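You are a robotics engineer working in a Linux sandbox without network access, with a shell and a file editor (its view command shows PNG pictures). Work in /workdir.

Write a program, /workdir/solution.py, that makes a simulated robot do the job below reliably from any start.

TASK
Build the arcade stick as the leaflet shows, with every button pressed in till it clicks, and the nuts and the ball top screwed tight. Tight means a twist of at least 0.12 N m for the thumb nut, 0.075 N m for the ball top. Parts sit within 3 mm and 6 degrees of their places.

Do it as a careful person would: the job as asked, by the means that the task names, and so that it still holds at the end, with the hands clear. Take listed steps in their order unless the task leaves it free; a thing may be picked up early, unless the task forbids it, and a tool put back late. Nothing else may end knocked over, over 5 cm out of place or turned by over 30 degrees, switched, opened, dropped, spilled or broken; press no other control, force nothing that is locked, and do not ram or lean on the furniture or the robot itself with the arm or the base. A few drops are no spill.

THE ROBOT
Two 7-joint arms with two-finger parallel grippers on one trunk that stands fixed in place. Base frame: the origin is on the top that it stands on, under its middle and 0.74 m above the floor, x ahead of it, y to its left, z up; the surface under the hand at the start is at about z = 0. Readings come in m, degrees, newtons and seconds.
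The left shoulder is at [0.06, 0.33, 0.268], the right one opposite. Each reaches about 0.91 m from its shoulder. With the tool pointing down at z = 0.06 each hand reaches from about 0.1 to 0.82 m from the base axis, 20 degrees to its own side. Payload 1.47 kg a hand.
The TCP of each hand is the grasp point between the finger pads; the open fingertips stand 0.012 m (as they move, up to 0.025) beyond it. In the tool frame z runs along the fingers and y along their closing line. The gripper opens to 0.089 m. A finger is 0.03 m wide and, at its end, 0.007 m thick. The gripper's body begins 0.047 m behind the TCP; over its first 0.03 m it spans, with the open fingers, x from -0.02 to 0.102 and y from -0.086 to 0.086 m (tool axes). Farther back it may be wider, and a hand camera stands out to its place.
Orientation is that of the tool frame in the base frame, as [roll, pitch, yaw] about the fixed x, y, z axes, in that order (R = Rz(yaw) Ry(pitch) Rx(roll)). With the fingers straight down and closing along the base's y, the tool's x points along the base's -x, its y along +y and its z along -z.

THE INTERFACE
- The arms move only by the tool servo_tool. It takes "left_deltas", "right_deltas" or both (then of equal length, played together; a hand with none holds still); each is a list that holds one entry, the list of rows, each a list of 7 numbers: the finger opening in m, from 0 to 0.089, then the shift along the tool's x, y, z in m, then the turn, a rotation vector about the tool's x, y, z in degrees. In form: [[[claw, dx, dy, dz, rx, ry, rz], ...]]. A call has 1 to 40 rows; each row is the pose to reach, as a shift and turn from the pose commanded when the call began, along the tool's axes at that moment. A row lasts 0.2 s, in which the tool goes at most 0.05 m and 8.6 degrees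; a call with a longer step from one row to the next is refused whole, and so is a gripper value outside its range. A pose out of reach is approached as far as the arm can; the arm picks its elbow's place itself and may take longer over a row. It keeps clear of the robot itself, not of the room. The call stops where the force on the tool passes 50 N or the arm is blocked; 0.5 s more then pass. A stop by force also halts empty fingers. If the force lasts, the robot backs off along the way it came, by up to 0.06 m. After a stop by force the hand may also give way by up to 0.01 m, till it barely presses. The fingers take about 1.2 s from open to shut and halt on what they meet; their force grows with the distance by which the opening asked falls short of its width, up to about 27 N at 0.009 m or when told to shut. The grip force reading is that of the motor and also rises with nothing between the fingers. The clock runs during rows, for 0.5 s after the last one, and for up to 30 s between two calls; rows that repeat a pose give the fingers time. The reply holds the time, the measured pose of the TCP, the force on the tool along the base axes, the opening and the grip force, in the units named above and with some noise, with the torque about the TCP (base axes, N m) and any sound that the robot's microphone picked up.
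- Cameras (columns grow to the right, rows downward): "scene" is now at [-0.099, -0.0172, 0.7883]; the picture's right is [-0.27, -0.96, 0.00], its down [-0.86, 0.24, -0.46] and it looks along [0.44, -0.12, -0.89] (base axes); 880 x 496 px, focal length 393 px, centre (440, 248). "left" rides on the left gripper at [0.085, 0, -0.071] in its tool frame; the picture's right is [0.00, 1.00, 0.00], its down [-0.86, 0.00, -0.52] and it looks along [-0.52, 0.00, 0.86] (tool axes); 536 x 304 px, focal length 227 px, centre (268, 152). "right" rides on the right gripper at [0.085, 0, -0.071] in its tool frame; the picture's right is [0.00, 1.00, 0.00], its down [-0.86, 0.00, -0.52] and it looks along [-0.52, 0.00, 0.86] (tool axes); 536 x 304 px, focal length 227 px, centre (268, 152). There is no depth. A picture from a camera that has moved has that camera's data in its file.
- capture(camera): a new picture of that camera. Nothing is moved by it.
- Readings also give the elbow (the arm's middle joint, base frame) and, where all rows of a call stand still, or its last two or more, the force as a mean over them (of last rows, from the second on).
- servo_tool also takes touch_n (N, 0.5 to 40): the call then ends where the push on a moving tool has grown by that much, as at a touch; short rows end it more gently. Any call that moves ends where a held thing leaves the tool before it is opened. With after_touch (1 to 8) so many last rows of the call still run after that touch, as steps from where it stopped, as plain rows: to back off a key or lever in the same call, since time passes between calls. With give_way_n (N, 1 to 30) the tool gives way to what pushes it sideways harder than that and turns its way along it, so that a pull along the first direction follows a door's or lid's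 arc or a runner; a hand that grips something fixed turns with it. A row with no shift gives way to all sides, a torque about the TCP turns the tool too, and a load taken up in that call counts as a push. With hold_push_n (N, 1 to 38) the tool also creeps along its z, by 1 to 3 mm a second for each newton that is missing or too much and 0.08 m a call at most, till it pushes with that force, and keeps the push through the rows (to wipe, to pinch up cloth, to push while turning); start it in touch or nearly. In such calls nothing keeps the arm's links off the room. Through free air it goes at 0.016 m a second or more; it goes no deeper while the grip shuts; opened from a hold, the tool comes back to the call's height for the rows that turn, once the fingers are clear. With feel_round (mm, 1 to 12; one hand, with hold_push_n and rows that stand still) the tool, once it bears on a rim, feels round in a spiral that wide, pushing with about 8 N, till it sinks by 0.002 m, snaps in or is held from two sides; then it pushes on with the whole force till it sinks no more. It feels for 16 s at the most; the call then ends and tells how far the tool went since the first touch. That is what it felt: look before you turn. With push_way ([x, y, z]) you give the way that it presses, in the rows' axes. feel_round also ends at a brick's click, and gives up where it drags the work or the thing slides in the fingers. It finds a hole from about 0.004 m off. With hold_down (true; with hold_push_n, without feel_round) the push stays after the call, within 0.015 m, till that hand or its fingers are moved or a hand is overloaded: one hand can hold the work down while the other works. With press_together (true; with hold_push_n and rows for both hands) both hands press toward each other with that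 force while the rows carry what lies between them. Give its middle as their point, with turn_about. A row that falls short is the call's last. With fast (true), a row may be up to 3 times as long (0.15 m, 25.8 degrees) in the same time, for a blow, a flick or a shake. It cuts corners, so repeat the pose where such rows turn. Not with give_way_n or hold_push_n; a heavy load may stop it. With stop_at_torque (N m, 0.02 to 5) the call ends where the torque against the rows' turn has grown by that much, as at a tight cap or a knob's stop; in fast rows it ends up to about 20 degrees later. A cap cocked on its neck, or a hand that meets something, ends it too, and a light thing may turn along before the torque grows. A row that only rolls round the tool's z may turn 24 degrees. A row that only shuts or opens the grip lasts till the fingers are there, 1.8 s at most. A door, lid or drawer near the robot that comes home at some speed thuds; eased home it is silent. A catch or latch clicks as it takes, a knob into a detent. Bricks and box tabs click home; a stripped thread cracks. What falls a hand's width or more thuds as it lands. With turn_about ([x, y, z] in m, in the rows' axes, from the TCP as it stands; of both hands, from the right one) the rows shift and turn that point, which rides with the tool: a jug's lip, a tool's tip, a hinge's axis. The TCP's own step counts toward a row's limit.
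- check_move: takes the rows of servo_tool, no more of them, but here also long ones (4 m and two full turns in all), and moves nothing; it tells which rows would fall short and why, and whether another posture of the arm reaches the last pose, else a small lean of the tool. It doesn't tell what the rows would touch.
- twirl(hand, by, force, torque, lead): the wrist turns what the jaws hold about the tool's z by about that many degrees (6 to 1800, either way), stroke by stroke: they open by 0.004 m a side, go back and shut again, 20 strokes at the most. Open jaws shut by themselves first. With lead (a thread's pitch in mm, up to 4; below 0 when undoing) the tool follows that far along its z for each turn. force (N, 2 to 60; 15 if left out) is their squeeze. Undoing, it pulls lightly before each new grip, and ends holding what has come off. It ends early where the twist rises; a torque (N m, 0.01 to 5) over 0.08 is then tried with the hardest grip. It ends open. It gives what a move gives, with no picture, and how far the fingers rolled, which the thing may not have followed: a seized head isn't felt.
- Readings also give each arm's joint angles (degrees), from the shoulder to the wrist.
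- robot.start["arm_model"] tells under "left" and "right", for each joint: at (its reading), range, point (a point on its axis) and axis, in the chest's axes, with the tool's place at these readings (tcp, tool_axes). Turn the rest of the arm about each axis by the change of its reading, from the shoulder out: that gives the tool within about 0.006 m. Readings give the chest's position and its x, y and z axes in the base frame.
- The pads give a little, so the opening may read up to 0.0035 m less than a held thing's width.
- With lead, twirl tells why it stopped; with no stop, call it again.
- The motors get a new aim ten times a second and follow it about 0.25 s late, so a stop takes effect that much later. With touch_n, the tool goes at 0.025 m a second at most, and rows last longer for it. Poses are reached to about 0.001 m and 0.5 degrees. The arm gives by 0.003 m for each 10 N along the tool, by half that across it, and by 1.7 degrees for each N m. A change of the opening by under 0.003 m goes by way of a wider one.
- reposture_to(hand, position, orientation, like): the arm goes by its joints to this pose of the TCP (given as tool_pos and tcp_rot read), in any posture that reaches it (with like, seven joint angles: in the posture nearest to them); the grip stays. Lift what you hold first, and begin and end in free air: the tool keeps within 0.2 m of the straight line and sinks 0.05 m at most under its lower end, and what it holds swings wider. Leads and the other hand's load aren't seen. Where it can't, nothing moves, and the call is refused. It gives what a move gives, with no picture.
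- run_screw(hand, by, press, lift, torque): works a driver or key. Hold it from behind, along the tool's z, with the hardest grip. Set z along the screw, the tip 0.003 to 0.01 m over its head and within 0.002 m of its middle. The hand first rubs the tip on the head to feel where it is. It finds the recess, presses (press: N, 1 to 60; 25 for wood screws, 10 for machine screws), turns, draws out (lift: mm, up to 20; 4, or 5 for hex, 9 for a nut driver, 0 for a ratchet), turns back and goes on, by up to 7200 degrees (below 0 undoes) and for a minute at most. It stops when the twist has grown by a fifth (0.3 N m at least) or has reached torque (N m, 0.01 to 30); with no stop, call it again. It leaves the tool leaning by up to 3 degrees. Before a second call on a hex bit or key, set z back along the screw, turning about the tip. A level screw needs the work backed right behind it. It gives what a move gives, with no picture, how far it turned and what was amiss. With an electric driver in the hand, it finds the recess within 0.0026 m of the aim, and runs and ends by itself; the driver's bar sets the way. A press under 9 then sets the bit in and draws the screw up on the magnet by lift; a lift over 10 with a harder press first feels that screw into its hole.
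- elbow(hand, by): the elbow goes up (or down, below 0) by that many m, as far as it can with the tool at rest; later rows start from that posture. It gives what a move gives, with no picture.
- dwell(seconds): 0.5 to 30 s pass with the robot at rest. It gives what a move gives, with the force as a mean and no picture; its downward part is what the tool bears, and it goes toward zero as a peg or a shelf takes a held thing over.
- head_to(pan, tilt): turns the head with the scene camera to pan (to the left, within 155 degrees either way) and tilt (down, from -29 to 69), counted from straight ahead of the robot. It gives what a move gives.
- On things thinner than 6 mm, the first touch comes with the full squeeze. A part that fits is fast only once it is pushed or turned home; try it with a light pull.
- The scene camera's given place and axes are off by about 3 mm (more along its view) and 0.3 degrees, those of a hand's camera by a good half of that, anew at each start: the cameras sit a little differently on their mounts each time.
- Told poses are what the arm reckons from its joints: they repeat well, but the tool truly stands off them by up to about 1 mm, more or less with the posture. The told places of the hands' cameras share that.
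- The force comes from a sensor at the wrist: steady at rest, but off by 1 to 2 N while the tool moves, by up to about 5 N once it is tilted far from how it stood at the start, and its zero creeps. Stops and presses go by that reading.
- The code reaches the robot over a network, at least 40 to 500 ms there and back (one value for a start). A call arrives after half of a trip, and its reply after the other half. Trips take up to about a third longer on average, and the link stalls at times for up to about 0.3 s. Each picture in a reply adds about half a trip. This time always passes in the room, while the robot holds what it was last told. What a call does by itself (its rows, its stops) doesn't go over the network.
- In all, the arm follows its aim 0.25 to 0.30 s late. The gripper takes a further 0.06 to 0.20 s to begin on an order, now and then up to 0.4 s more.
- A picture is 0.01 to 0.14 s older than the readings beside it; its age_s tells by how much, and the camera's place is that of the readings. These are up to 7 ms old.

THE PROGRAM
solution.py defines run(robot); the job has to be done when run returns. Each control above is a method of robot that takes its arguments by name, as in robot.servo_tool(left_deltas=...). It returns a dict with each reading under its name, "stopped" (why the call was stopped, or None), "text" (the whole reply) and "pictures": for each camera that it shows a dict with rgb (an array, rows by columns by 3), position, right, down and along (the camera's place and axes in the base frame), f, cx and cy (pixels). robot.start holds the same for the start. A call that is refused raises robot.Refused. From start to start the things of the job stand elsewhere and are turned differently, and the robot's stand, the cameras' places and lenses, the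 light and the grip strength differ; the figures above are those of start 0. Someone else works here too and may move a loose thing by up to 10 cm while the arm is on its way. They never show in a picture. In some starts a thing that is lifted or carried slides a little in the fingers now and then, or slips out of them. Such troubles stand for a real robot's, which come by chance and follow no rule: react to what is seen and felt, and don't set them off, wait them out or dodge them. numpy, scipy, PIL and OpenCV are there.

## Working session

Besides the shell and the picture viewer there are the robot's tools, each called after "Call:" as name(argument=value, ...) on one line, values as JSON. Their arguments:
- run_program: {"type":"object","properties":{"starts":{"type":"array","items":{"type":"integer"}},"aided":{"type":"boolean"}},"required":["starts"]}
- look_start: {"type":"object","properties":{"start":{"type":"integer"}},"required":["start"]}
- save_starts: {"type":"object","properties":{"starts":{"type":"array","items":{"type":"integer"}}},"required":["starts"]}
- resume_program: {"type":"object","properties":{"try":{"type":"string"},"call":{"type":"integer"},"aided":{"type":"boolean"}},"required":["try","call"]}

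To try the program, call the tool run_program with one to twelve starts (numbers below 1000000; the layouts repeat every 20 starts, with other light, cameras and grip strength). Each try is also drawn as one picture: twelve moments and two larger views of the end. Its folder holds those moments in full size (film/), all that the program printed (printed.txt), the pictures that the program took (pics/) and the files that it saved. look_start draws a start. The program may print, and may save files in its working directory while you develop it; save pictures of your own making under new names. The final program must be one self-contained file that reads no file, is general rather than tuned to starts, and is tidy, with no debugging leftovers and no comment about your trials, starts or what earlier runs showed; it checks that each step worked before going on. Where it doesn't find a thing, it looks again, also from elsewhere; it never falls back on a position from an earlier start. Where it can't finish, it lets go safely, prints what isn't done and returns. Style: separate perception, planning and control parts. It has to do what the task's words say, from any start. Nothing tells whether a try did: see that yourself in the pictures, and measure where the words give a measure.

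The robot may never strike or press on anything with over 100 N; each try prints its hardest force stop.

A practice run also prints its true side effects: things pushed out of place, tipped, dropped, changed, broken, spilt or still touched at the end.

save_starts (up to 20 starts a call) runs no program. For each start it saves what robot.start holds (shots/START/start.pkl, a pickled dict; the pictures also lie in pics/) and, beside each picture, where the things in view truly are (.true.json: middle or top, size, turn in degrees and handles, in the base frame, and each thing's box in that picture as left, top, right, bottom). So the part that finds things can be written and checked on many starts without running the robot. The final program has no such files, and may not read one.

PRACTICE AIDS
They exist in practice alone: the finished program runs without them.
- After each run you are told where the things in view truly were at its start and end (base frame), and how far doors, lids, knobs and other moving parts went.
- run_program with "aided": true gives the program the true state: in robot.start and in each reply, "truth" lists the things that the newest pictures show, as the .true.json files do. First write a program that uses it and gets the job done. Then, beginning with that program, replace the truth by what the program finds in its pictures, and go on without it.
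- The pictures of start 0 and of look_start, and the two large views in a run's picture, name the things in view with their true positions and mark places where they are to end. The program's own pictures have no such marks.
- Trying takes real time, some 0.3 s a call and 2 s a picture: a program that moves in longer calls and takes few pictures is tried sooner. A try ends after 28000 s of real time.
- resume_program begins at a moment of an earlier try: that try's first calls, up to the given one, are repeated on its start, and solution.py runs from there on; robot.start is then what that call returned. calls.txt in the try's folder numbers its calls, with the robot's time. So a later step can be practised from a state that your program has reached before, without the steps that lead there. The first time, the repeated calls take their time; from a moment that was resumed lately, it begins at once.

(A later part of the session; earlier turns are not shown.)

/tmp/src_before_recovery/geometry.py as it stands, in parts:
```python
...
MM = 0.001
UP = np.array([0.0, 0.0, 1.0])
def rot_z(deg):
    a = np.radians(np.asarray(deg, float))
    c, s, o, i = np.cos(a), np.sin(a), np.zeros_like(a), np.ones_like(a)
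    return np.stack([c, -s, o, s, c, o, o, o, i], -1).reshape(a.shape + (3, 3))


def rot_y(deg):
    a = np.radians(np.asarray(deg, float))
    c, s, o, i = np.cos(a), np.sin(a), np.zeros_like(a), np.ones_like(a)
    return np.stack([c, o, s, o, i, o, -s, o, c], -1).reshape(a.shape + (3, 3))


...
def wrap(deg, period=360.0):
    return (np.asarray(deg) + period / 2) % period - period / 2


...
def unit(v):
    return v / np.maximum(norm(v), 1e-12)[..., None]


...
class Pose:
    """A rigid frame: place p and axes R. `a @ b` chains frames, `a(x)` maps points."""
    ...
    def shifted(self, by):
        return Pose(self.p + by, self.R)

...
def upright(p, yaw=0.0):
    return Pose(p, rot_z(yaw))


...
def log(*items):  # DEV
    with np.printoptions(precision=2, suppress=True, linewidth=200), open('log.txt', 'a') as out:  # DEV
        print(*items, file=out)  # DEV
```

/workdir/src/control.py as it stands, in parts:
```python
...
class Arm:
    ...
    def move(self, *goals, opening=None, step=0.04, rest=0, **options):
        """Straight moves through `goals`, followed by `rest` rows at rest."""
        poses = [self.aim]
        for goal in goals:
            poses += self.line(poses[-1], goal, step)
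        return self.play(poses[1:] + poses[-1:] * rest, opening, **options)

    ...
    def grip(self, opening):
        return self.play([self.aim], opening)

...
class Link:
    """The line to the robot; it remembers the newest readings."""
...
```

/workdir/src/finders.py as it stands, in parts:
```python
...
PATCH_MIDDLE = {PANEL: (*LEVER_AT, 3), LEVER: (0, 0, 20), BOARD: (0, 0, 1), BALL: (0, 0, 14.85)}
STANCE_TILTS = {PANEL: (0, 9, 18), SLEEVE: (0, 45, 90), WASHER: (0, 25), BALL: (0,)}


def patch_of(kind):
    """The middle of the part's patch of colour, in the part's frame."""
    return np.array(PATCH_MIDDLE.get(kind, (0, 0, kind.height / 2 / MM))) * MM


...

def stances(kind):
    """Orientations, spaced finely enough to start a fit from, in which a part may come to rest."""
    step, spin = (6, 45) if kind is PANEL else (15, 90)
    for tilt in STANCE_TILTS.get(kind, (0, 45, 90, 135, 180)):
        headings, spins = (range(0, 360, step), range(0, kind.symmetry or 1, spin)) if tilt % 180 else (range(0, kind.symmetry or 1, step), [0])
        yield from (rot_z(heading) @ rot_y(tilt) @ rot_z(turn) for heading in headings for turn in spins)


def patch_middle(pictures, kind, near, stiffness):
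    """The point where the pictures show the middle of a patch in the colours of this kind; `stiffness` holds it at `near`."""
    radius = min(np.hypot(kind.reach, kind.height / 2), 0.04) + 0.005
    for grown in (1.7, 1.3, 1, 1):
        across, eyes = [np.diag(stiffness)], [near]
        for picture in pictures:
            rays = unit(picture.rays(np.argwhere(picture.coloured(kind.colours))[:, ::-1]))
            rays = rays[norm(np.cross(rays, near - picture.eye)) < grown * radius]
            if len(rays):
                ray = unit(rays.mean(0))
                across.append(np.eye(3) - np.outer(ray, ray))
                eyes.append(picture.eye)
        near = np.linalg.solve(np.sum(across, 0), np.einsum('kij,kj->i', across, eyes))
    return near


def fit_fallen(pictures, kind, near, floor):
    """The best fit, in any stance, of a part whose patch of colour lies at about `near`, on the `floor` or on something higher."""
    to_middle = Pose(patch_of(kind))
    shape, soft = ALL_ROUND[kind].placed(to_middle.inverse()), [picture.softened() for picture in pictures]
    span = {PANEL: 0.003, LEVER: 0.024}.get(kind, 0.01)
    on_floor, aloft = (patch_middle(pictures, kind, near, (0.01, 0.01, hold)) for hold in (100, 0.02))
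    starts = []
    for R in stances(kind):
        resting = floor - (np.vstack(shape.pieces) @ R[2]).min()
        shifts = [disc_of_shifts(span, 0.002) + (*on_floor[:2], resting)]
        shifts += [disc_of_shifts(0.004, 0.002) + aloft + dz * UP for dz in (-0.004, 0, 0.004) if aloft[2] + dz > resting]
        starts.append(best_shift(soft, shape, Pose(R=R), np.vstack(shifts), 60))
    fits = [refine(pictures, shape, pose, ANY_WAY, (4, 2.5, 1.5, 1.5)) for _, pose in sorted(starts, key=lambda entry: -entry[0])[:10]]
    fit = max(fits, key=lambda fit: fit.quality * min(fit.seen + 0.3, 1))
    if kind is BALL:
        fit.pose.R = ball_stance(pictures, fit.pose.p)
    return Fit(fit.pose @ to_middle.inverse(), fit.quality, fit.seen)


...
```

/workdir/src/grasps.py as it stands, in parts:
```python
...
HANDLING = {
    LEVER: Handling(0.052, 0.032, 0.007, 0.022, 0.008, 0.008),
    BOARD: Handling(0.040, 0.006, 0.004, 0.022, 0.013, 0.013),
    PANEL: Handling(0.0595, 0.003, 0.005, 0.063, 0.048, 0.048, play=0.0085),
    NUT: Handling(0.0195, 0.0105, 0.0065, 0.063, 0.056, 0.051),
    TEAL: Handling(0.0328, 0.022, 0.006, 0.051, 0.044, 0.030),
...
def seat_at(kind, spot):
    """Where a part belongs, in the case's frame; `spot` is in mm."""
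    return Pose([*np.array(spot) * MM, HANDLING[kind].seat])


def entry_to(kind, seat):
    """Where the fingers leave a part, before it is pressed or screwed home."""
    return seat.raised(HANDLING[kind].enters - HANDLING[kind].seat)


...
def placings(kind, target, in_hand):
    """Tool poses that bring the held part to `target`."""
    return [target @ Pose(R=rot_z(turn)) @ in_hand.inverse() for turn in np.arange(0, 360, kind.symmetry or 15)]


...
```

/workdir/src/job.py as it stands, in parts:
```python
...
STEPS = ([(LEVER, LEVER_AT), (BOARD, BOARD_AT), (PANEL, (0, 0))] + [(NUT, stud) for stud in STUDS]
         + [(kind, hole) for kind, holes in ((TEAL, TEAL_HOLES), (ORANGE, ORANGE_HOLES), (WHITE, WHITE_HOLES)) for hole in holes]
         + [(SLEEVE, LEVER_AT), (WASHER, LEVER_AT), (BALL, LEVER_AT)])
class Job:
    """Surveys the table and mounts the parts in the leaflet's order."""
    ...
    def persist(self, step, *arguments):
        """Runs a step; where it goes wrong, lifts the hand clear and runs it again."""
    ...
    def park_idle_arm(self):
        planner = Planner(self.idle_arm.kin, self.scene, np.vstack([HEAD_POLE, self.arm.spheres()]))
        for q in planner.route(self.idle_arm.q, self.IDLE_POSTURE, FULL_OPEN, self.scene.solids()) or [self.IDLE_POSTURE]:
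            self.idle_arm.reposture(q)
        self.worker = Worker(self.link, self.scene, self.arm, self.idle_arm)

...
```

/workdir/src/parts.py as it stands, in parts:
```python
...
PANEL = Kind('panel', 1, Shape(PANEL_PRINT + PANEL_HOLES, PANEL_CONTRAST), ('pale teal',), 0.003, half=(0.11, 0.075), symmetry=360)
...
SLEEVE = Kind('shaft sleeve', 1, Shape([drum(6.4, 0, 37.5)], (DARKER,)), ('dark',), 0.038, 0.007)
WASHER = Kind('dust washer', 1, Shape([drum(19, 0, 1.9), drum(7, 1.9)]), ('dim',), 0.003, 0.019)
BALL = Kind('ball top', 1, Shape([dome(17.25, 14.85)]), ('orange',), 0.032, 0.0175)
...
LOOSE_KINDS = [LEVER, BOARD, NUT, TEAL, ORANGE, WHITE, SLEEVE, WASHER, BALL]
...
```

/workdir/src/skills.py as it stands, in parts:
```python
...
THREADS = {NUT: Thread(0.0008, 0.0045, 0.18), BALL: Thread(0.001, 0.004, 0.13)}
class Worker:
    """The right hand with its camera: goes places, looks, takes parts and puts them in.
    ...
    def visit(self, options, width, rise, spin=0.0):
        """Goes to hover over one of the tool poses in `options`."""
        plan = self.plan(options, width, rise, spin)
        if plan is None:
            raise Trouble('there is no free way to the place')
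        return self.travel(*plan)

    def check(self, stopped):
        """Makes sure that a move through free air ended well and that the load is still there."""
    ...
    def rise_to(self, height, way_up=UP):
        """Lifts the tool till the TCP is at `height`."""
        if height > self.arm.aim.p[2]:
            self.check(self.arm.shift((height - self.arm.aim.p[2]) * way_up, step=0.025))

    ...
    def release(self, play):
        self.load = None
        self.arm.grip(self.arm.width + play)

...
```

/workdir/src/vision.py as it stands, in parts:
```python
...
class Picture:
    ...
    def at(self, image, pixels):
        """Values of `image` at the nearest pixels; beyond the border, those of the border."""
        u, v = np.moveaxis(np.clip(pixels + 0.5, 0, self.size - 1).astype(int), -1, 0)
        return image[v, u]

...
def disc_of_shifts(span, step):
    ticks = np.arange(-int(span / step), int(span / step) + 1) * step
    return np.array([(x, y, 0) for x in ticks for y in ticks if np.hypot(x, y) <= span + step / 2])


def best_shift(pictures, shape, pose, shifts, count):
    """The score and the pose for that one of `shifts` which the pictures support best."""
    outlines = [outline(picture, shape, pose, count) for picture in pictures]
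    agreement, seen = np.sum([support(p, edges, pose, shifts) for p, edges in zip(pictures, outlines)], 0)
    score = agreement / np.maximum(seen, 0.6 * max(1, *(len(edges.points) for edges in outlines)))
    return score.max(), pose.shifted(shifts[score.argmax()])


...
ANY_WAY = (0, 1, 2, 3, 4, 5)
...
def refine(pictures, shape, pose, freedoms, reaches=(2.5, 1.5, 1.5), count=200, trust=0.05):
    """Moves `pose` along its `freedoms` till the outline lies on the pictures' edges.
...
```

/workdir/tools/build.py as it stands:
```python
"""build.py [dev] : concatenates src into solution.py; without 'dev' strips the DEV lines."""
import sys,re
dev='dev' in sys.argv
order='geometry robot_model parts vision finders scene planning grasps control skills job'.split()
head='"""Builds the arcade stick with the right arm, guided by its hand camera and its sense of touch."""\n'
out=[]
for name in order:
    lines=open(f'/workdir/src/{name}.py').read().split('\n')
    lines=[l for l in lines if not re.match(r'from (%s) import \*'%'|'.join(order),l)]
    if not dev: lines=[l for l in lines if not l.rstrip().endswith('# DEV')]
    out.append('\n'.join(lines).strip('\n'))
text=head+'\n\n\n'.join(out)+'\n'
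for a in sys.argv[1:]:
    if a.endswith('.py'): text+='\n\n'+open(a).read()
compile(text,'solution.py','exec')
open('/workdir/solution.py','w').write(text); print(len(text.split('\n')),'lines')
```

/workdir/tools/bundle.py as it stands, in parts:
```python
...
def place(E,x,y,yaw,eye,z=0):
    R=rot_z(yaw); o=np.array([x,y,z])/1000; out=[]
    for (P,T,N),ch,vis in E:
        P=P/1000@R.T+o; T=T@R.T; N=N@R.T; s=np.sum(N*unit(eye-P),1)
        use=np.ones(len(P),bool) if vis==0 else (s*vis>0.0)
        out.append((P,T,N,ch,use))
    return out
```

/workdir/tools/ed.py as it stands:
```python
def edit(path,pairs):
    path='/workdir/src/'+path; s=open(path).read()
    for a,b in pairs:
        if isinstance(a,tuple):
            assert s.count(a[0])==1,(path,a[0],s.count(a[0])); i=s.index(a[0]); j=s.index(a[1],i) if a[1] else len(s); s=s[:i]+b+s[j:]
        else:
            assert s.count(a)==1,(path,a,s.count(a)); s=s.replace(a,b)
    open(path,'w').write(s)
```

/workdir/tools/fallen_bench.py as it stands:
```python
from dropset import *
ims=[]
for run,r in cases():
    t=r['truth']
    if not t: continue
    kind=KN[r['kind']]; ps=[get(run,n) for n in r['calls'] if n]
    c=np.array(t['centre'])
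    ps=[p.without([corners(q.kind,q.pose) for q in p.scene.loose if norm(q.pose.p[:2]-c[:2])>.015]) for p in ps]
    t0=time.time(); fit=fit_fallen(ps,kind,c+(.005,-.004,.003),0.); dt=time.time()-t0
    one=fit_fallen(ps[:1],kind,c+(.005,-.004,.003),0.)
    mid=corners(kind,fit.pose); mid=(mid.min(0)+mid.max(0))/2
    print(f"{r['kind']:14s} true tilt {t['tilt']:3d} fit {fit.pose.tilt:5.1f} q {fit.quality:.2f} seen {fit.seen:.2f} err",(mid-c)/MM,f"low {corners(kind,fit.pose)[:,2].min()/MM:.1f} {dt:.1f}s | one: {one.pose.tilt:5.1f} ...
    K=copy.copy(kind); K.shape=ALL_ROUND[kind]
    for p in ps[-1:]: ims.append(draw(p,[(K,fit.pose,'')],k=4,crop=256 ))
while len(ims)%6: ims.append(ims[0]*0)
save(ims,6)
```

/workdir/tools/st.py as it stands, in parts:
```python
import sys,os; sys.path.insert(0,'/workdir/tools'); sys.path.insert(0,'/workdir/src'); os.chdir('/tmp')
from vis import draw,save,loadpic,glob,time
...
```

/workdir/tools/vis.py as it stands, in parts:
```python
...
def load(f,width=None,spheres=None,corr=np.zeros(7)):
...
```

```bash
cd /workdir && python3 - <<'E'
import sys; sys.path.insert(0,'/workdir/tools')
from ed import edit
edit('finders.py',[
(('STANCE_TILTS =','def patch_of'),'''STANCE_TILTS = {PANEL: (0, 9, 18), SLEEVE: (0, 45, 90), WASHER: (0, 25), BALL: (0,)}


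'''),
(('def stances(kind):','def patch_middle'),'''def stances(kind, tilt):
    """Orientations with this tilt, spaced finely enough to start a fit from."""
    step, spin = (6, 45) if kind is PANEL else (15, 90)
    if tilt % 180 == 0:
        return [rot_z(heading) @ rot_y(tilt) for heading in range(0, kind.symmetry or 1, step)]
    return [rot_z(heading) @ rot_y(tilt) @ rot_z(turn) for heading in range(0, 360, step) for turn in range(0, kind.symmetry or 1, spin)]


'''),
(('    starts = []\n    for R in stances','    if kind is BALL:\n        fit.pose.R'),'''
    def start(R):
        resting = floor - (np.vstack(shape.pieces) @ R[2]).min()
        shifts = [disc_of_shifts(span, 0.002) + (*on_floor[:2], resting)]
        shifts += [disc_of_shifts(0.004, 0.002) + aloft + dz * UP for dz in (-0.004, 0, 0.004) if aloft[2] + dz > resting]
        return best_shift(soft, shape, Pose(R=R), np.vstack(shifts), 60)

    starts = [pose for tilt in STANCE_TILTS.get(kind, (0, 45, 87, 135, 180))
              for _, pose in sorted(map(start, stances(kind, tilt)), key=lambda entry: -entry[0])[:5]]
    fits = [refine(pictures, shape, pose, ANY_WAY, (3, 2, 1.5, 1.5)) for pose in starts]
    fit = max(fits, key=lambda fit: fit.quality * min(fit.seen + 0.3, 1))
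'''),
])
E
python3 tools/fallen_bench.py
cat > exp/slips.py <<'E'
def run(robot):
    global STEPS
    job=Job(robot); job.park_idle_arm(); job.persist(job.survey); w=job.worker; arm=job.arm; sc=job.scene
    rng=np.random.default_rng(int(abs(sc.case.p[1])*1000)+SEED); done=set(); original=Worker.insert
    def insert(self,seat):
        kind=self.load.kind
        if id(seat) not in done and kind.name in DROP:
            done.add(id(seat)); keep.append(seat)
            f=rng.uniform(0,1); a=arm.pose; goal=(sc.case@seat).p
            held=a@self.load.in_hand; at=held.p*(1-f)+goal*f; at[2]=held.p[2]*(1-f)+.13*f+.01
            way=unit((goal-held.p)*(1,1,0))*.03*rng.integers(2)
            tools=[t for t in placings(kind,upright(at-way,held.yaw+(wrap((sc.case@seat).yaw-held.yaw)*f if kind is PANEL else 0)),self.load.in_hand)]
            try:
                self.visit([(t,0) for t in tools],arm.width,0.); shut=arm.opening; load=self.load
                arm.move(arm.aim.shifted(2*way),step=.02,opening=arm.width+.006); arm.grip(shut)
                log('DROPPED',kind.name,at/MM,round(f,2)); self.check(None)
            except Trouble as e:
                if 'slipped' in str(e): raise
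                log('no drop',e)
        return original(self,seat)
    keep=[]; Worker.insert=insert; Worker.screw=lambda self,kind,pose,stroke:(self.release(.009))
    for kind,spot in STEPS:
        log('STEP',kind.name,spot,job.link.calls,job.link.reply['time'])
        seat=seat_at(kind,spot)
        if kind in THREADS: seat=entry_to(kind,seat); HANDLING[kind].seat=HANDLING[kind].enters
        try: job.persist(job.mount,kind,seat)
        except (Trouble,robot.Refused) as e:
            log('GAVE UP',kind.name,e); print('gave up',kind.name,e)
            if kind is PANEL: return
            if w.load: w.release(.01)
            w.rise_to(.17); w.lost_at=None
SEED=0; DROP=[k.name for k in LOOSE_KINDS]
E
python3 tools/build.py dev exp/slips.py
```

```text
thumb nut      true tilt   0 fit   2.5 q 0.76 seen 1.00 err [0.36 0.29 1.08] low 0.7 0.4s | one:   0.1 q 0.92 seen 1.00
teal button    true tilt  84 fit  84.8 q 0.65 seen 1.00 err [-1.13  0.71 -0.  ] low -0.1 0.4s | one: 137.9 q 0.51 seen 1.00
shaft sleeve   true tilt  90 fit  45.3 q 0.62 seen 0.59 err [ 4.67 -0.86  6.29] low -4.5 0.2s | one:  90.0 q 0.37 seen 0.12
white button   true tilt  84 fit  85.2 q 0.46 seen 0.79 err [ 1.44 -3.1   5.22] low 4.8 0.4s | one: 138.1 q 0.56 seen 0.77
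thumb nut      true tilt   0 fit   1.1 q 0.90 seen 1.00 err [ 1.    0.29 -0.68] low -0.8 0.4s | one:   0.1 q 0.93 seen 1.00
orange button  true tilt  84 fit 171.2 q 0.47 seen 1.00 err [ 0.41 -1.03 -0.62] low -0.0 0.2s | one: 171.2 q 0.47 seen 1.00
dust washer    true tilt   0 fit   2.9 q 0.87 seen 0.74 err [-0.64 -0.02 -0.97] low -1.9 0.2s | one:  25.2 q 0.97 seen 0.42
encoder board  true tilt  90 fit 130.5 q 0.32 seen 1.00 err [ 7.58 -7.44 11.  ] low 3.8 1.5s | one:  41.8 q 0.36 seen 0.93
lever unit     true tilt   0 fit   1.1 q 0.80 seen 0.85 err [-0.28  0.02 -1.11] low -0.6 0.9s | one:   0.9 q 0.92 seen 0.68
teal button    true tilt   0 fit 176.7 q 0.51 seen 0.43 err [-1.17  1.07  0.81] low 0.5 0.4s | one:  45.0 q 0.53 seen 0.17
orange button  true tilt 180 fit 179.1 q 0.63 seen 0.55 err [ 0.72 -0.11  3.75] low 3.9 0.4s | one: 134.0 q 0.56 seen 0.46
thumb nut      true tilt   0 fit   2.2 q 0.78 seen 1.00 err [ 0.14 -0.14  0.24] low -0.1 0.3s | one:   0.1 q 0.95 seen 1.00
teal button    true tilt  84 fit  90.6 q 0.66 seen 0.50 err [ 2.21 -1.54  3.08] low 3.0 0.4s | one:   0.0 q 0.00 seen 0.00
shaft sleeve   true tilt   0 fit   1.8 q 0.79 seen 1.00 err [ 0.59 -0.1  -2.78] low -2.7 0.2s | one:  42.5 q 0.75 seen 1.00
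white button   true tilt  84 fit  88.1 q 0.41 seen 0.63 err [ 5.95 -5.67 -5.98] low -6.4 0.4s | one:  85.2 q 0.71 seen 0.55
thumb nut      true tilt   0 fit   2.1 q 0.87 seen 1.00 err [ 1.18  0.51 -0.25] low -0.6 0.4s | one:   0.1 q 0.89 seen 1.00
orange button  true tilt  84 fit 103.7 q 0.50 seen 1.00 err [-1.02  0.79 -2.37] low -3.5 0.4s | one: 175.0 q 0.46 seen 1.00
encoder board  true tilt   0 fit   1.4 q 0.78 seen 0.90 err [ 0.88  0.15 -1.51] low -1.8 1.2s | one:   2.4 q 0.87 seen 0.80
lever unit     true tilt   0 fit   1.4 q 0.80 seen 0.92 err [ 1.01 -0.44 -2.04] low -1.7 0.9s | one: 178.6 q 0.44 seen 0.78
thumb nut      true tilt  90 fit  45.4 q 0.51 seen 1.00 err [ 0.1   0.05 -2.23] low -4.8 0.3s | one:   2.3 q 0.57 seen 1.00
teal button    true tilt 180 fit 179.4 q 0.62 seen 1.00 err [0.91 0.07 0.78] low 1.0 0.4s | one: 178.6 q 0.65 seen 1.00
white button   true tilt   0 fit   1.8 q 0.80 seen 1.00 err [0.46 0.3  0.88] low 0.9 0.4s | one:   0.8 q 0.87 seen 1.00
2361 lines
```

```bash
cd /workdir && python3 - <<'E'
import sys; sys.path.insert(0,'/workdir/tools')
from ed import edit
edit('finders.py',[
(('        resting = floor - (np','    starts = [pose for tilt'),'''        resting = Pose((*on_floor[:2], floor - (np.vstack(shape.pieces) @ R[2]).min()), R)
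        shifts = [disc_of_shifts(span, 0.002)]
        shifts += [disc_of_shifts(0.004, 0.002) + place - resting.p for place in aloft + np.outer((-0.004, 0, 0.004), UP) if place[2] > resting.p[2]]
        return best_shift(soft, shape, resting, np.vstack(shifts), 60)

'''),
])
E
python3 tools/fallen_bench.py;python3 tools/build.py dev exp/slips.py
```

```text
thumb nut      true tilt   0 fit   2.0 q 0.75 seen 1.00 err [0.41 0.43 0.86] low 0.6 0.4s | one:   0.1 q 0.91 seen 1.00
teal button    true tilt  84 fit  84.8 q 0.65 seen 1.00 err [-1.13  0.71 -0.  ] low -0.1 0.4s | one:  85.3 q 0.66 seen 1.00
shaft sleeve   true tilt  90 fit  91.3 q 0.96 seen 0.65 err [ 0.42  0.77 -0.74] low -0.6 0.2s | one:  44.7 q 0.99 seen 0.20
white button   true tilt  84 fit  94.9 q 0.61 seen 0.96 err [ 0.18  0.29 -0.15] low -0.6 0.4s | one: 137.4 q 0.59 seen 0.77
thumb nut      true tilt   0 fit   2.3 q 0.91 seen 1.00 err [ 1.03  0.41 -0.66] low -1.0 0.4s | one:   0.1 q 0.97 seen 1.00
orange button  true tilt  84 fit  82.9 q 0.64 seen 1.00 err [-0.34  1.04  3.3 ] low 3.0 0.2s | one:  82.9 q 0.64 seen 1.00
dust washer    true tilt   0 fit   2.9 q 0.87 seen 0.74 err [-0.64 -0.02 -0.97] low -1.9 0.2s | one:  25.2 q 0.97 seen 0.42
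encoder board  true tilt  90 fit  90.3 q 0.62 seen 0.91 err [ 0.58  0.5  -0.93] low -1.6 1.5s | one:  86.5 q 0.50 seen 0.86
lever unit     true tilt   0 fit   1.1 q 0.80 seen 0.85 err [-0.27  0.02 -1.09] low -0.6 0.9s | one:   1.0 q 0.93 seen 0.67
teal button    true tilt   0 fit   4.4 q 0.59 seen 0.43 err [-0.72 -0.04 -1.5 ] low -2.1 0.4s | one: 135.7 q 0.56 seen 0.15
orange button  true tilt 180 fit 179.2 q 0.62 seen 0.55 err [ 0.67 -0.15  3.6 ] low 3.8 0.4s | one:  42.4 q 0.45 seen 0.54
thumb nut      true tilt   0 fit   2.2 q 0.78 seen 1.00 err [ 0.14 -0.14  0.24] low -0.1 0.3s | one:   0.1 q 0.95 seen 1.00
teal button    true tilt  84 fit  90.6 q 0.67 seen 0.50 err [ 1.74 -1.31  1.83] low 1.7 0.4s | one:   0.0 q 0.00 seen 0.00
shaft sleeve   true tilt   0 fit   1.8 q 0.80 seen 1.00 err [ 0.55 -0.08 -2.84] low -2.8 0.2s | one:  41.9 q 0.77 seen 1.00
white button   true tilt  84 fit  81.9 q 0.75 seen 0.64 err [ 1.1  -0.91  0.92] low 0.2 0.4s | one:  85.7 q 0.72 seen 0.56
thumb nut      true tilt   0 fit   2.2 q 0.87 seen 1.00 err [ 1.25  0.52 -0.4 ] low -0.7 0.4s | one:   0.1 q 0.89 seen 1.00
orange button  true tilt  84 fit  85.4 q 0.65 seen 1.00 err [-0.68 -0.49 -0.3 ] low -0.4 0.4s | one:  86.7 q 0.71 seen 1.00
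encoder board  true tilt   0 fit   1.5 q 0.79 seen 0.90 err [ 0.89  0.14 -1.57] low -1.9 1.2s | one:   2.2 q 0.87 seen 0.80
lever unit     true tilt   0 fit   1.4 q 0.80 seen 0.92 err [ 1.01 -0.44 -2.04] low -1.7 0.8s | one:   0.9 q 0.87 seen 0.81
thumb nut      true tilt  90 fit  90.8 q 0.68 seen 1.00 err [0.8  0.2  1.11] low 0.1 0.3s | one:  90.6 q 0.67 seen 1.00
teal button    true tilt 180 fit 179.4 q 0.62 seen 1.00 err [0.9  0.04 0.78] low 1.0 0.3s | one: 178.6 q 0.67 seen 1.00
white button   true tilt   0 fit   1.8 q 0.80 seen 1.00 err [0.46 0.3  0.88] low 0.9 0.4s | one:   0.8 q 0.87 seen 1.00
2361 lines
```

Call:
run_program(starts=[45], aided=true)

```text
start 45: the program ran to its end; ended at 12168 s after 6910 calls; force stops 1, the hardest at 52 N; side effects: none; picture: runs/033_start45/film.png
truly, at the start (base frame, m): encoder board middle [0.376, -0.043, 0.006], turned 65.0 degrees; lever unit middle [0.412, -0.153, 0.042], turned -31.0 degrees; control panel middle [0.203, -0.06, 0.014], turned -6.0 degrees; shaft sleeve middle [0.43, -0.375, 0.019], turned -179.0 degrees; dust washer middle [0.495, -0.051, 0.011], turned 103.0 degrees; thumb nut middle [0.491, -0.354, 0.008], turned -51.0 degrees; thumb nut middle [0.357, -0.43, 0.008], turned -87.0 degrees; thumb nut middle [0.391, -0.232, 0.008], turned -12.0 degrees; thumb nut middle [0.382, -0.595, 0.008], turned 157.0 degrees; orange button middle [0.288, -0.656, 0.014], turned 5.0 degrees; orange button middle [0.12, -0.577, 0.014], turned 162.0 degrees; orange button middle [0.471, -0.47, 0.014], turned -77.0 degrees; teal button middle [0.301, -0.512, 0.014], turned -64.0 degrees; teal button middle [0.162, -0.473, 0.014], turned -17.0 degrees; teal button middle [0.454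, -0.288, 0.014], turned -144.0 degrees; white button middle [0.382, -0.481, 0.014], turned 28.0 degrees
truly, at the end (base frame, m): encoder board middle [0.311, -0.232, 0.014], turned 92.0 degrees; lever unit middle [0.259, -0.222, 0.05], turned -180.0 degrees; control panel middle [0.264, -0.281, 0.05], turned -90.0 degrees; shaft sleeve middle [0.259, -0.223, 0.061], turned -154.0 degrees; dust washer middle [0.258, -0.223, 0.052], turned 82.0 degrees; thumb nut middle [0.328, -0.182, 0.064], turned -8.0 degrees; thumb nut middle [0.202, -0.378, 0.059], turned 154.0 degrees; thumb nut middle [0.285, -0.178, 0.06], turned -135.0 degrees; thumb nut middle [0.202, -0.182, 0.059], turned -22.0 degrees; orange button middle [0.236, -0.321, 0.045], turned -66.0 degrees; orange button middle [0.228, -0.283, 0.045], turned 1.0 degrees; orange button middle [0.232, -0.359, 0.045], turned 59.0 degrees; teal button middle [0.266, -0.283, 0.045], turned -33.0 degrees; teal button middle [0.274, -0.321, 0.045], turned -53.0 degrees; white button middle [0.318, -0.302, 0.06], turned -41.0 degrees; white button middle [0.302, -0.326, 0.065], turned 97.0 degrees
der board no encoder board is to be seen within reach
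trouble: the thumb nut slipped out of the fingers 357
trouble: the arm took another posture than planned 465
trouble: the thumb nut slipped out of the fingers 501
trouble: the thumb nut slipped out of the fingers 582
trouble: the thumb nut could not be taken 971
trouble: the thumb nut could not be taken 1280
trouble: the arm took another posture than planned 1414
trouble: the thumb nut slipped out of the fingers 1500
trouble: the teal button slipped out of the fingers 1567
trouble: the teal button slipped out of the fingers 1622
trouble: no teal button is to be seen within reach 1964
trouble: no teal button is to be seen within reach 2005
trouble: no teal button is to be seen within reach 2049
trouble: no teal button is to be seen within reach 2088
trouble: no teal button is to be seen within reach 2127
trouble: no teal button is to be seen within reach 2166
gave up teal button no teal button is to be seen within reach
trouble: the orange button slipped out of the fingers 2179
trouble: the orange button slipped out of the fingers 2305
trouble: the orange button slipped out of the fingers 2402
trouble: the white button slipped out of the fingers 2474
trouble: the white button could not be taken 2803
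trouble: the white button could not be taken 3101
trouble: the white button could not be taken 3397
trouble: the white button could not be taken 3693
trouble: the white button could not be taken 3989
gave up white button the white button could not be taken
trouble: the white button slipped out of the fingers 4002
trouble: the button did not go home 4049
trouble: the arm was stopped: stopped in row 3 (right hand): the held thing left the tool; the commanded pose is now the measured one 4050
trouble: the white button could not be taken 4379
trouble: the white button could not be taken 4675
trouble: the white button could not be taken 4971
gave up white button the white button could not be taken
trouble: the white button could not be taken 5298
trouble: the white button could not be taken 5589
trouble: the white button could not be taken 5880
trouble: the white button could not be taken 6171
trouble: the white button could not be taken 6462
trouble: the white button could not be taken 6753
gave up white button the white button could not be taken
trouble: the shaft sleeve slipped out of the fingers 6766
trouble: the dust washer slipped out of the fingers 6817
trouble: the ball top slipped out of the fingers 6868
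```

```bash
cd /workdir; grep -vE "^  picture|held0|^   case|^     #|hover|^   left" runs/033_start45/log.txt | cut -c1-230 | head -150
```

```text
calibration [-0.63 -0.75  0.64  0.05 -0.06 -0.03  0.12] [202.9  -61.03  12.  ] -5.8683595456029565 0.9042734209740774 0.89
room -0.6963199343410763 [[-0.5355000000000112, -0.09200000000002029, 0.5375000000000005], [-0.06050000000002131, 0.2604999999999722, 0.5375000000000005]] case [ 265.18 -280.66    0.  ] -90.12278202370118
   lever unit 1 [(412, -155, np.float64(0.93))]
   encoder board 1 [(375, -45, np.float64(0.92))]
   thumb nut 4 [(391, -234, np.float64(0.97)), (490, -356, np.float64(1.09)), (382, -596, np.float64(1.06)), (356, -431, np.float64(1.0))]
   teal button 3 [(453, -290, np.float64(1.14)), (300, -513, np.float64(1.15)), (161, -473, np.float64(1.14))]
   orange button 3 [(470, -472, np.float64(1.06)), (287, -656, np.float64(1.01)), (120, -577, np.float64(1.07))]
   white button 3 [(228, -457, np.float64(0.98)), (381, -482, np.float64(0.95)), (274, -443, np.float64(1.01))]
   shaft sleeve 1 [(430, -376, np.float64(1.19))]
   dust washer 1 [(494, -54, np.float64(0.91))]
   ball top 1 [(311, -570, np.float64(0.84))]
STEP lever unit [-58  -6] 36 63.1
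 approach lever unit [ 412.12 -155.05    0.  ]  0 0.7 0.052 0.014
   seen [ 412.73 -153.77    0.  ] 0.0 1.07 TRUE [412, -153, 42] yaw -31.0 tilt 0 z [0.0, 0.083]
   grip 0.0519 [-0.03  0.87  0.63]
DROPPED lever unit [ 259.68 -222.48  139.91] 1.0
TROUBLE the lever unit slipped out of the fingers 48
   sits lever unit [ 1.6  -0.52] 0.19 1.0 colour 0.28
   sits lever unit [ 1.49 -0.83] 0.2 1.0 colour 0.29
SEEK lever unit [ 259.63 -222.57] 53
   strays lever unit [(282, -64, 61, 138, 0.37, 1.0), (271, -127, 56, 136, 0.4, 1.0), (279, -73, 80, 179, 0.37, 1.0), (273, -197, 34, 87, 0.41, 0.95), (266, -224, 71, 133, 0.47, 0.86), (264, -228, 67, 136, 0.5, 0.87)]
   identify lever unit [ 258.48 -223.12    7.69] axis [0.01 0.   1.  ] 0.5 0.72 1.0
    TRUE [259, -222, 50] yaw -31.0 tilt 0 z [0.008, 0.091]
 approach lever unit [ 258.48 -223.12    8.  ]  0 2.2 0.052 0.014
   fallen seen [0.43 0.36 0.  ] 0.75 1.0
   seen [ 258.91 -222.76    8.  ] -0.3 2.0 TRUE [259, -222, 50] yaw -31.0 tilt 0 z [0.008, 0.091]
   grip 0.0519 [ 0.59 -0.64  0.13]
   held [-1.05 -0.93 -0.  ] [ 258.1  -223.51  129.6 ] -90.4 lean 0.1 0.71 0.75 TRUE [258, -223, 171] yaw 180.0 tilt 0 z [0.129, 0.212]
   sits lever unit [ 0.75 -0.27] 0.61 1.0 colour 0.21
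STEP encoder board [40 30] 86 160.4
 approach encoder board [375.4  -44.49   0.  ]  0 1.7 0.04 0.014
   seen [375.89 -44.47   0.  ] -0.4 1.02 TRUE [376, -43, 6] yaw 65.0 tilt 0 z [0.0, 0.011]
   grip 0.04 [0.51 0.17 0.31]
DROPPED encoder board [ 313.55 -256.46  131.95] 0.77
TROUBLE the encoder board slipped out of the fingers 98
   sits encoder board [ 0.22 -3.24] 0.06 1.0 colour 0.0
   sits encoder board [ 0.35 -3.16] 0.05 1.0 colour 0.0
SEEK encoder board [ 305.27 -284.91] 104
   strays encoder board [(187, -375, 33, 90, 0.4, 0.76), (314, -240, 28, 130, 0.64, 0.65), (314, -240, 28, 130, 0.64, 0.65), (314, -240, 28, 130, 0.65, 0.65)]
   identify encoder board [ 310.58 -232.6    19.47] axis [ 0.    0.01 -1.  ] 179.2 0.7 0.78
    TRUE [311, -232, 14] yaw 92.0 tilt 180 z [0.008, 0.019]
 no grasp encoder board [ 310.58 -232.6    19.47]
TROUBLE no encoder board is to be seen within reach 156
   sits encoder board [-0.01  1.39] 0.07 1.0 colour 0.0
   sits encoder board [0.04 1.6 ] 0.06 1.0 colour 0.0
 no grasp encoder board [ 310.58 -232.6    19.47]
TROUBLE no encoder board is to be seen within reach 198
   sits encoder board [-0.24  2.34] 0.04 1.0 colour 0.0
   sits encoder board [0.95 2.33] 0.05 1.0 colour 0.0
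 no grasp encoder board [ 310.58 -232.6    19.47]
TROUBLE no encoder board is to be seen within reach 240
   sits encoder board [-0.22 -3.38] 0.07 1.0 colour 0.0
   sits encoder board [-0.02  1.72] 0.04 1.0 colour 0.0
 no grasp encoder board [ 310.58 -232.6    19.47]
TROUBLE no encoder board is to be seen within reach 282
   sits encoder board [0.16 1.92] 0.05 1.0 colour 0.0
   sits encoder board [0.04 1.94] 0.06 1.0 colour 0.0
 no grasp encoder board [ 310.58 -232.6    19.47]
TROUBLE no encoder board is to be seen within reach 324
GAVE UP encoder board no encoder board is to be seen within reach
STEP panel (0, 0) 324 587.8
 approach panel [202.85 -60.99  12.  ]  42 1.1 0.0595 0.0085
   seen [202.98 -61.03  12.  ] 0.0 1.34 TRUE [203, -60, 14] yaw -6.0 tilt 0 z [0.012, 0.015]
   grip 0.0596 [0.34 0.23 0.85]
   held [-0.64  0.49 -0.57] [ 266.37 -282.38  129.99] -90.1 lean 0.1 0.82 0.5 TRUE [266, -281, 132] yaw -90.0 tilt 0 z [0.13, 0.133]
   sits panel [0.56 0.76 0.  ] 0.88 0.55
STEP thumb nut [-98  63] 345 618.4
 approach thumb nut [ 391.43 -232.91    0.  ]  0 1.1 0.0195 0.014
   seen [ 391.53 -233.13    0.  ] 0.0 1.04 TRUE [391, -232, 8] yaw -12.0 tilt 0 z [0.0, 0.016]
   grip 0.0183 [-0.43 -0.27  0.8 ]
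DROPPED thumb nut [ 343.38 -194.68  131.77] 0.77
TROUBLE the thumb nut slipped out of the fingers 357
   sits thumb nut [-2.21  1.84] 0.19 1.0 colour 0.0
   sits thumb nut [-2.3   1.66] 0.19 1.0 colour 0.0
SEEK thumb nut [ 343.96 -195.24] 363
   strays thumb nut [(485, -200, 7, 88, 0.65, 1.0)]
   identify thumb nut [ 484.77 -200.33    9.31] axis [ 1.   -0.01  0.01] 89.3 0.61 1.0
    TRUE [492, -199, 9] yaw 89.0 tilt 90 z [-0.004, 0.022]
 approach thumb nut [ 484.77 -200.33    9.31] leaning 0 12.5 0.0195 0.014
   fallen seen [-0.14 -0.26  0.  ] 0.65 1.0
   seen [ 484.63 -200.59    9.31] 0.6 2.0 TRUE [492, -199, 9] yaw 89.0 tilt 90 z [-0.004, 0.022]
   grip 0.0183 [ 0.87 -0.19  0.47]
   posture off [ -20.9    0.3   38.5  135.1    0.2   44.8 -132.8] [  -8.    0.   26.  135.    0.   45. -132.]
   set down [ 455.21 -196.25    9.43] 89 0 fall -0.4
SEEK thumb nut [ 455.21 -196.25] 392
   strays thumb nut [(455, -198, 11, 86, 0.7, 1.0)]
   identify thumb nut [ 455.06 -197.3     8.91] axis [ 0.87 -0.49  0.01] 89.2 0.62 1.0
    TRUE [462, -200, 9] yaw 60.0 tilt 90 z [-0.004, 0.022]
 approach thumb nut [ 455.06 -197.3     8.91] leaning 35 9.5 0.0195 0.014
   fallen seen [0.31 0.26 0.  ] 0.71 1.0
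   seen [ 455.37 -197.05    8.91] -0.1 2.0 TRUE [462, -200, 9] yaw 60.0 tilt 90 z [-0.004, 0.022]
   grip 0.0183 [ 0.13 -0.36  0.36]
   set down [ 455.25 -209.86    8.94] 89 35 fall -0.9
SEEK thumb nut [ 455.25 -209.86] 422
   strays thumb nut [(455, -211, 10, 87, 0.77, 1.0)]
   identify thumb nut [ 454.41 -210.42    8.79] axis [ 0.52 -0.86  0.02] 88.8 0.59 1.0
    TRUE [458, -216, 9] yaw 31.0 tilt 90 z [-0.004, 0.022]
 approach thumb nut [ 454.41 -210.42    8.79] leaning 35 8.2 0.0195 0.014
   fallen seen [ 0.26 -0.11  0.  ] 0.83 1.0
   seen [ 454.67 -210.53    8.79] -0.6 2.0 TRUE [458, -216, 9] yaw 31.0 tilt 90 z [-0.004, 0.022]
   grip 0.0183 [ 0.07 -0.42  0.34]
   set down [ 454.67 -210.23    8.99] 89 35 fall -0.8
SEEK thumb nut [ 454.67 -210.23] 452
   strays thumb nut [(454, -211, 11, 86, 0.76, 1.0)]
   posture off [ -4.5   0.6  22.7 137.3  -0.5  42.1 -71.4] [ 33.   1. -14. 137.   0.  42. -72.]
TROUBLE the arm took another posture than planned 465
   sits thumb nut [-1.99  1.49] 0.18 1.0 colour 0.0
   sits thumb nut [-2.12  1.41] 0.18 1.0 colour 0.0
 approach thumb nut [ 490.25 -354.97    0.  ]  0 1.0 0.0195 0.014
   seen [ 490.28 -355.31    0.  ] 0.0 0.74 TRUE [491, -354, 8] yaw -51.0 tilt 0 z [0.0, 0.016]
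   grip 0.0196 [ 0.62  0.31 -0.3 ]
   held [-0.07 -0.05 -0.  ] [ 328.55 -182.61  130.4 ] 44.8 lean 0.2 0.89 0.61 TRUE [328, -182, 139] yaw -7.0 tilt 1 z [0.13, 0.147]
   sits thumb nut [0.04 0.1 ] 0.93 1.0 colour 0.83
STEP thumb nut [98 63] 489 859.3
 approach thumb nut [ 381.75 -596.25    0.  ]  0 1.1 0.0195 0.014
   seen [ 381.96 -595.51    0.  ] 0.0 0.97 TRUE [382, -595, 8] yaw 157.0 tilt 0 z [0.0, 0.016]
   grip 0.02 [0.54 0.81 0.6 ]
DROPPED thumb nut [ 358.58 -503.26  119.64] 0.43
TROUBLE the thumb nut slipped out of the fingers 501
   sits thumb nut [-2.95  1.43] 0.16 1.0 colour 0.0
   sits thumb nut [-2.99  1.53] 0.16 1.0 colour 0.0
SEEK thumb nut [ 350.86 -474.11] 507
   strays thumb nut [(276, -557, 3, 43, 0.7, 1.0), (464, -220, 18, 133, 0.54, 1.0)]
   identify thumb nut [ 279.37 -552.99   -5.09] axis [ 0.   -0.04  1.  ] 2.2 0.73 1.0
    TRUE [279, -552, 8] yaw 47.0 tilt 180 z [0.0, 0.016]
 approach thumb nut [ 279.37 -552.99    0.  ] leaning 20 6.2 0.0195 0.008
   fallen seen [ 0.67 -0.67  0.  ] 0.84 1.0
   seen [ 280.03 -553.67    0.  ] 0.0 2.0 TRUE [279, -552, 8] yaw 47.0 tilt 180 z [0.0, 0.016]
   grip 0.02 [-0.49  0.33 -0.05]
   set down [ 230.74 -540.88   -0.12] 0 20 fall -0.1
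SEEK thumb nut [ 230.74 -540.88] 536
   strays thumb nut [(230, -542, -3, 0, 0.81, 1.0)]
   identify thumb nut [ 230.   -540.99   -4.86] axis [ 0.03 -0.02  1.  ] 1.9 0.73 1.0
    
 approach thumb nut [ 230.   -540.99    0.  ]  0 0.5 0.0195 0.014
   fallen seen [0.47 1.6  0.  ] 0.67 1.0
   seen [ 230.47 -539.39    0.  ] 0.0 2.0 
   grip 0.0192 [ 0.13 -0.61  0.7 ]
   held [1.82 0.57 0.93] [ 330.91 -379.21  129.27] -75.0 lean 0.1 0.57 0.59 TRUE [328, -379, 138] yaw 1.0 tilt 180 z [0.13, 0.146]
   sits thumb nut [2.7  1.21] 0.41 1.0 colour 0.75
   DOUBT TRUE [328, -378, 59] yaw -8.0 tilt 180 z [0.051, 0.067]
STEP thumb nut [ 98 -63] 570 1002.2
 approach thumb nut [ 356.76 -431.72    0.  ]  0 1.1 0.0195 0.014
   seen [ 356.39 -430.74    0.  ] 0.0 0.87 TRUE [357, -430, 8] yaw -87.0 tilt 0 z [0.0, 0.016]
   grip 0.0196 [ 0.41  0.04 -0.1 ]
DROPPED thumb nut [ 305.3  -413.65  116.42] 0.33
TROUBLE the thumb nut slipped out of the fingers 582
   sits thumb nut [-2.94 -0.02] 0.12 1.0 colour 0.0
   sits thumb nut [-2.79  0.08] 0.13 1.0 colour 0.0
SEEK thumb nut [ 305.28 -413.78] 592
```

```bash
cd /workdir
grep -vE "^  picture|held0|^   case|^     #|hover|^   left|fallen seen|^   seen|sits thumb" runs/033_start45/log.txt | cut -c1-200 > /tmp/l.txt; grep -n "STEP" /tmp/l.txt | tail -16; awk 'NR>=112 && NR<=150' /tmp/l.txt
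```

```text
62:STEP thumb nut [-98  63] 345 618.4
96:STEP thumb nut [98 63] 489 859.3
116:STEP thumb nut [ 98 -63] 570 1002.2
136:STEP thumb nut [-98 -63] 667 1165.3
344:STEP teal button [2 2] 1540 2663.9
366:STEP teal button [40 10] 1610 2771.4
445:STEP teal button [78  6] 1927 3310.5
529:STEP orange button [  2 -36] 2166 3703.2
553:STEP orange button [ 40 -28] 2260 3856.5
585:STEP orange button [ 78 -32] 2387 4069.9
602:STEP white button [-8 50] 2458 4180.8
978:STEP white button [25 50] 3990 6964.9
1220:STEP white button [58 50] 4972 8738.5
1651:STEP shaft sleeve [-58  -6] 6754 11915.8
1666:STEP dust washer [-58  -6] 6805 12000.0
1681:STEP ball top [-58  -6] 6856 12084.5
 approach thumb nut [ 230.   -540.99    0.  ]  0 0.5 0.0195 0.014
   grip 0.0192 [ 0.13 -0.61  0.7 ]
   held [1.82 0.57 0.93] [ 330.91 -379.21  129.27] -75.0 lean 0.1 0.57 0.59 TRUE [328, -379, 138] yaw 1.0 tilt 180 z [0.13, 0.146]
   DOUBT TRUE [328, -378, 59] yaw -8.0 tilt 180 z [0.051, 0.067]
STEP thumb nut [ 98 -63] 570 1002.2
 approach thumb nut [ 356.76 -431.72    0.  ]  0 1.1 0.0195 0.014
   grip 0.0196 [ 0.41  0.04 -0.1 ]
DROPPED thumb nut [ 305.3  -413.65  116.42] 0.33
TROUBLE the thumb nut slipped out of the fingers 582
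SEEK thumb nut [ 305.28 -413.78] 592
   strays thumb nut [(313, -421, -1, 0, 0.77, 1.0), (457, -220, 1, 1, 0.51, 1.0)]
   identify thumb nut [ 312.74 -421.35   15.5 ] axis [ 0.01  0.02 -1.  ] 178.9 0.63 0.98
    TRUE [313, -421, 8] yaw 31.0 tilt 180 z [0.0, 0.016]
 approach thumb nut [ 312.74 -421.35   15.5 ] leaning 35 22.7 0.0195 0.014
   grip 0.0183 [ 1.07 -0.26  0.02]
   set down [ 395.26 -420.05   15.08] 179 35 fall -1.1
SEEK thumb nut [ 395.26 -420.05] 627
   strays thumb nut [(396, -420, -2, 0, 0.84, 1.0), (458, -212, 4, 44, 0.59, 1.0)]
   identify thumb nut [ 396.71 -419.26   -4.87] axis [-0.01 -0.04  1.  ] 2.4 0.7 1.0
    TRUE [396, -419, 8] yaw 68.0 tilt 180 z [0.0, 0.016]
 approach thumb nut [ 396.71 -419.26    0.  ]  0 1.0 0.0195 0.014
   grip 0.0196 [-0.3   0.24  0.7 ]
   held [2.08 0.65 1.06] [ 205.9  -378.18  128.95] 90.0 lean 0.1 0.55 0.61 TRUE [203, -379, 138] yaw 157.0 tilt 180 z [0.13, 0.146]
   DOUBT TRUE [202, -378, 59] yaw 157.0 tilt 180 z [0.051, 0.067]
STEP thumb nut [-98 -63] 667 1165.3
   strays thumb nut [(458, -218, 0, 2, 0.83, 1.0)]
   identify thumb nut [ 453.86 -210.26    9.22] axis [ 0.52 -0.86  0.01] 89.2 0.55 1.0
    TRUE [458, -216, 9] yaw 31.0 tilt 90 z [-0.004, 0.022]
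 approach thumb nut [ 453.86 -210.26    9.22] leaning 35 9.0 0.0195 0.014
   grip 0.0183 [ 0.21 -0.12  0.94]
   set down [ 455.48 -210.11    9.12] 89 35 fall -0.7
SEEK thumb nut [ 455.48 -210.11] 700
   strays thumb nut [(455, -210, 12, 87, 0.79, 1.0), (151, -405, 4, 46, 0.61, 0.45), (306, -416, 3, 46, 0.94, 0.3), (202, -376, 56, 48, 0.91, 0.33), (330, -376, 51, 0, 0.89, 0.3)]
   identify thumb nut [ 454.95 -210.32    8.97] axis [ 0.53 -0.85  0.03] 88.4 0.62 1.0
    TRUE [459, -216, 9] yaw 31.0 tilt 90 z [-0.004, 0.022]
 approach thumb nut [ 454.95 -210.32    8.97] leaning 35 8.2 0.0195 0.014
   grip 0.0183 [0.49 0.24 0.32]
   set down [ 455.55 -209.31    8.87] 88 35 fall -0.9
SEEK thumb nut [ 455.55 -209.31] 730
```

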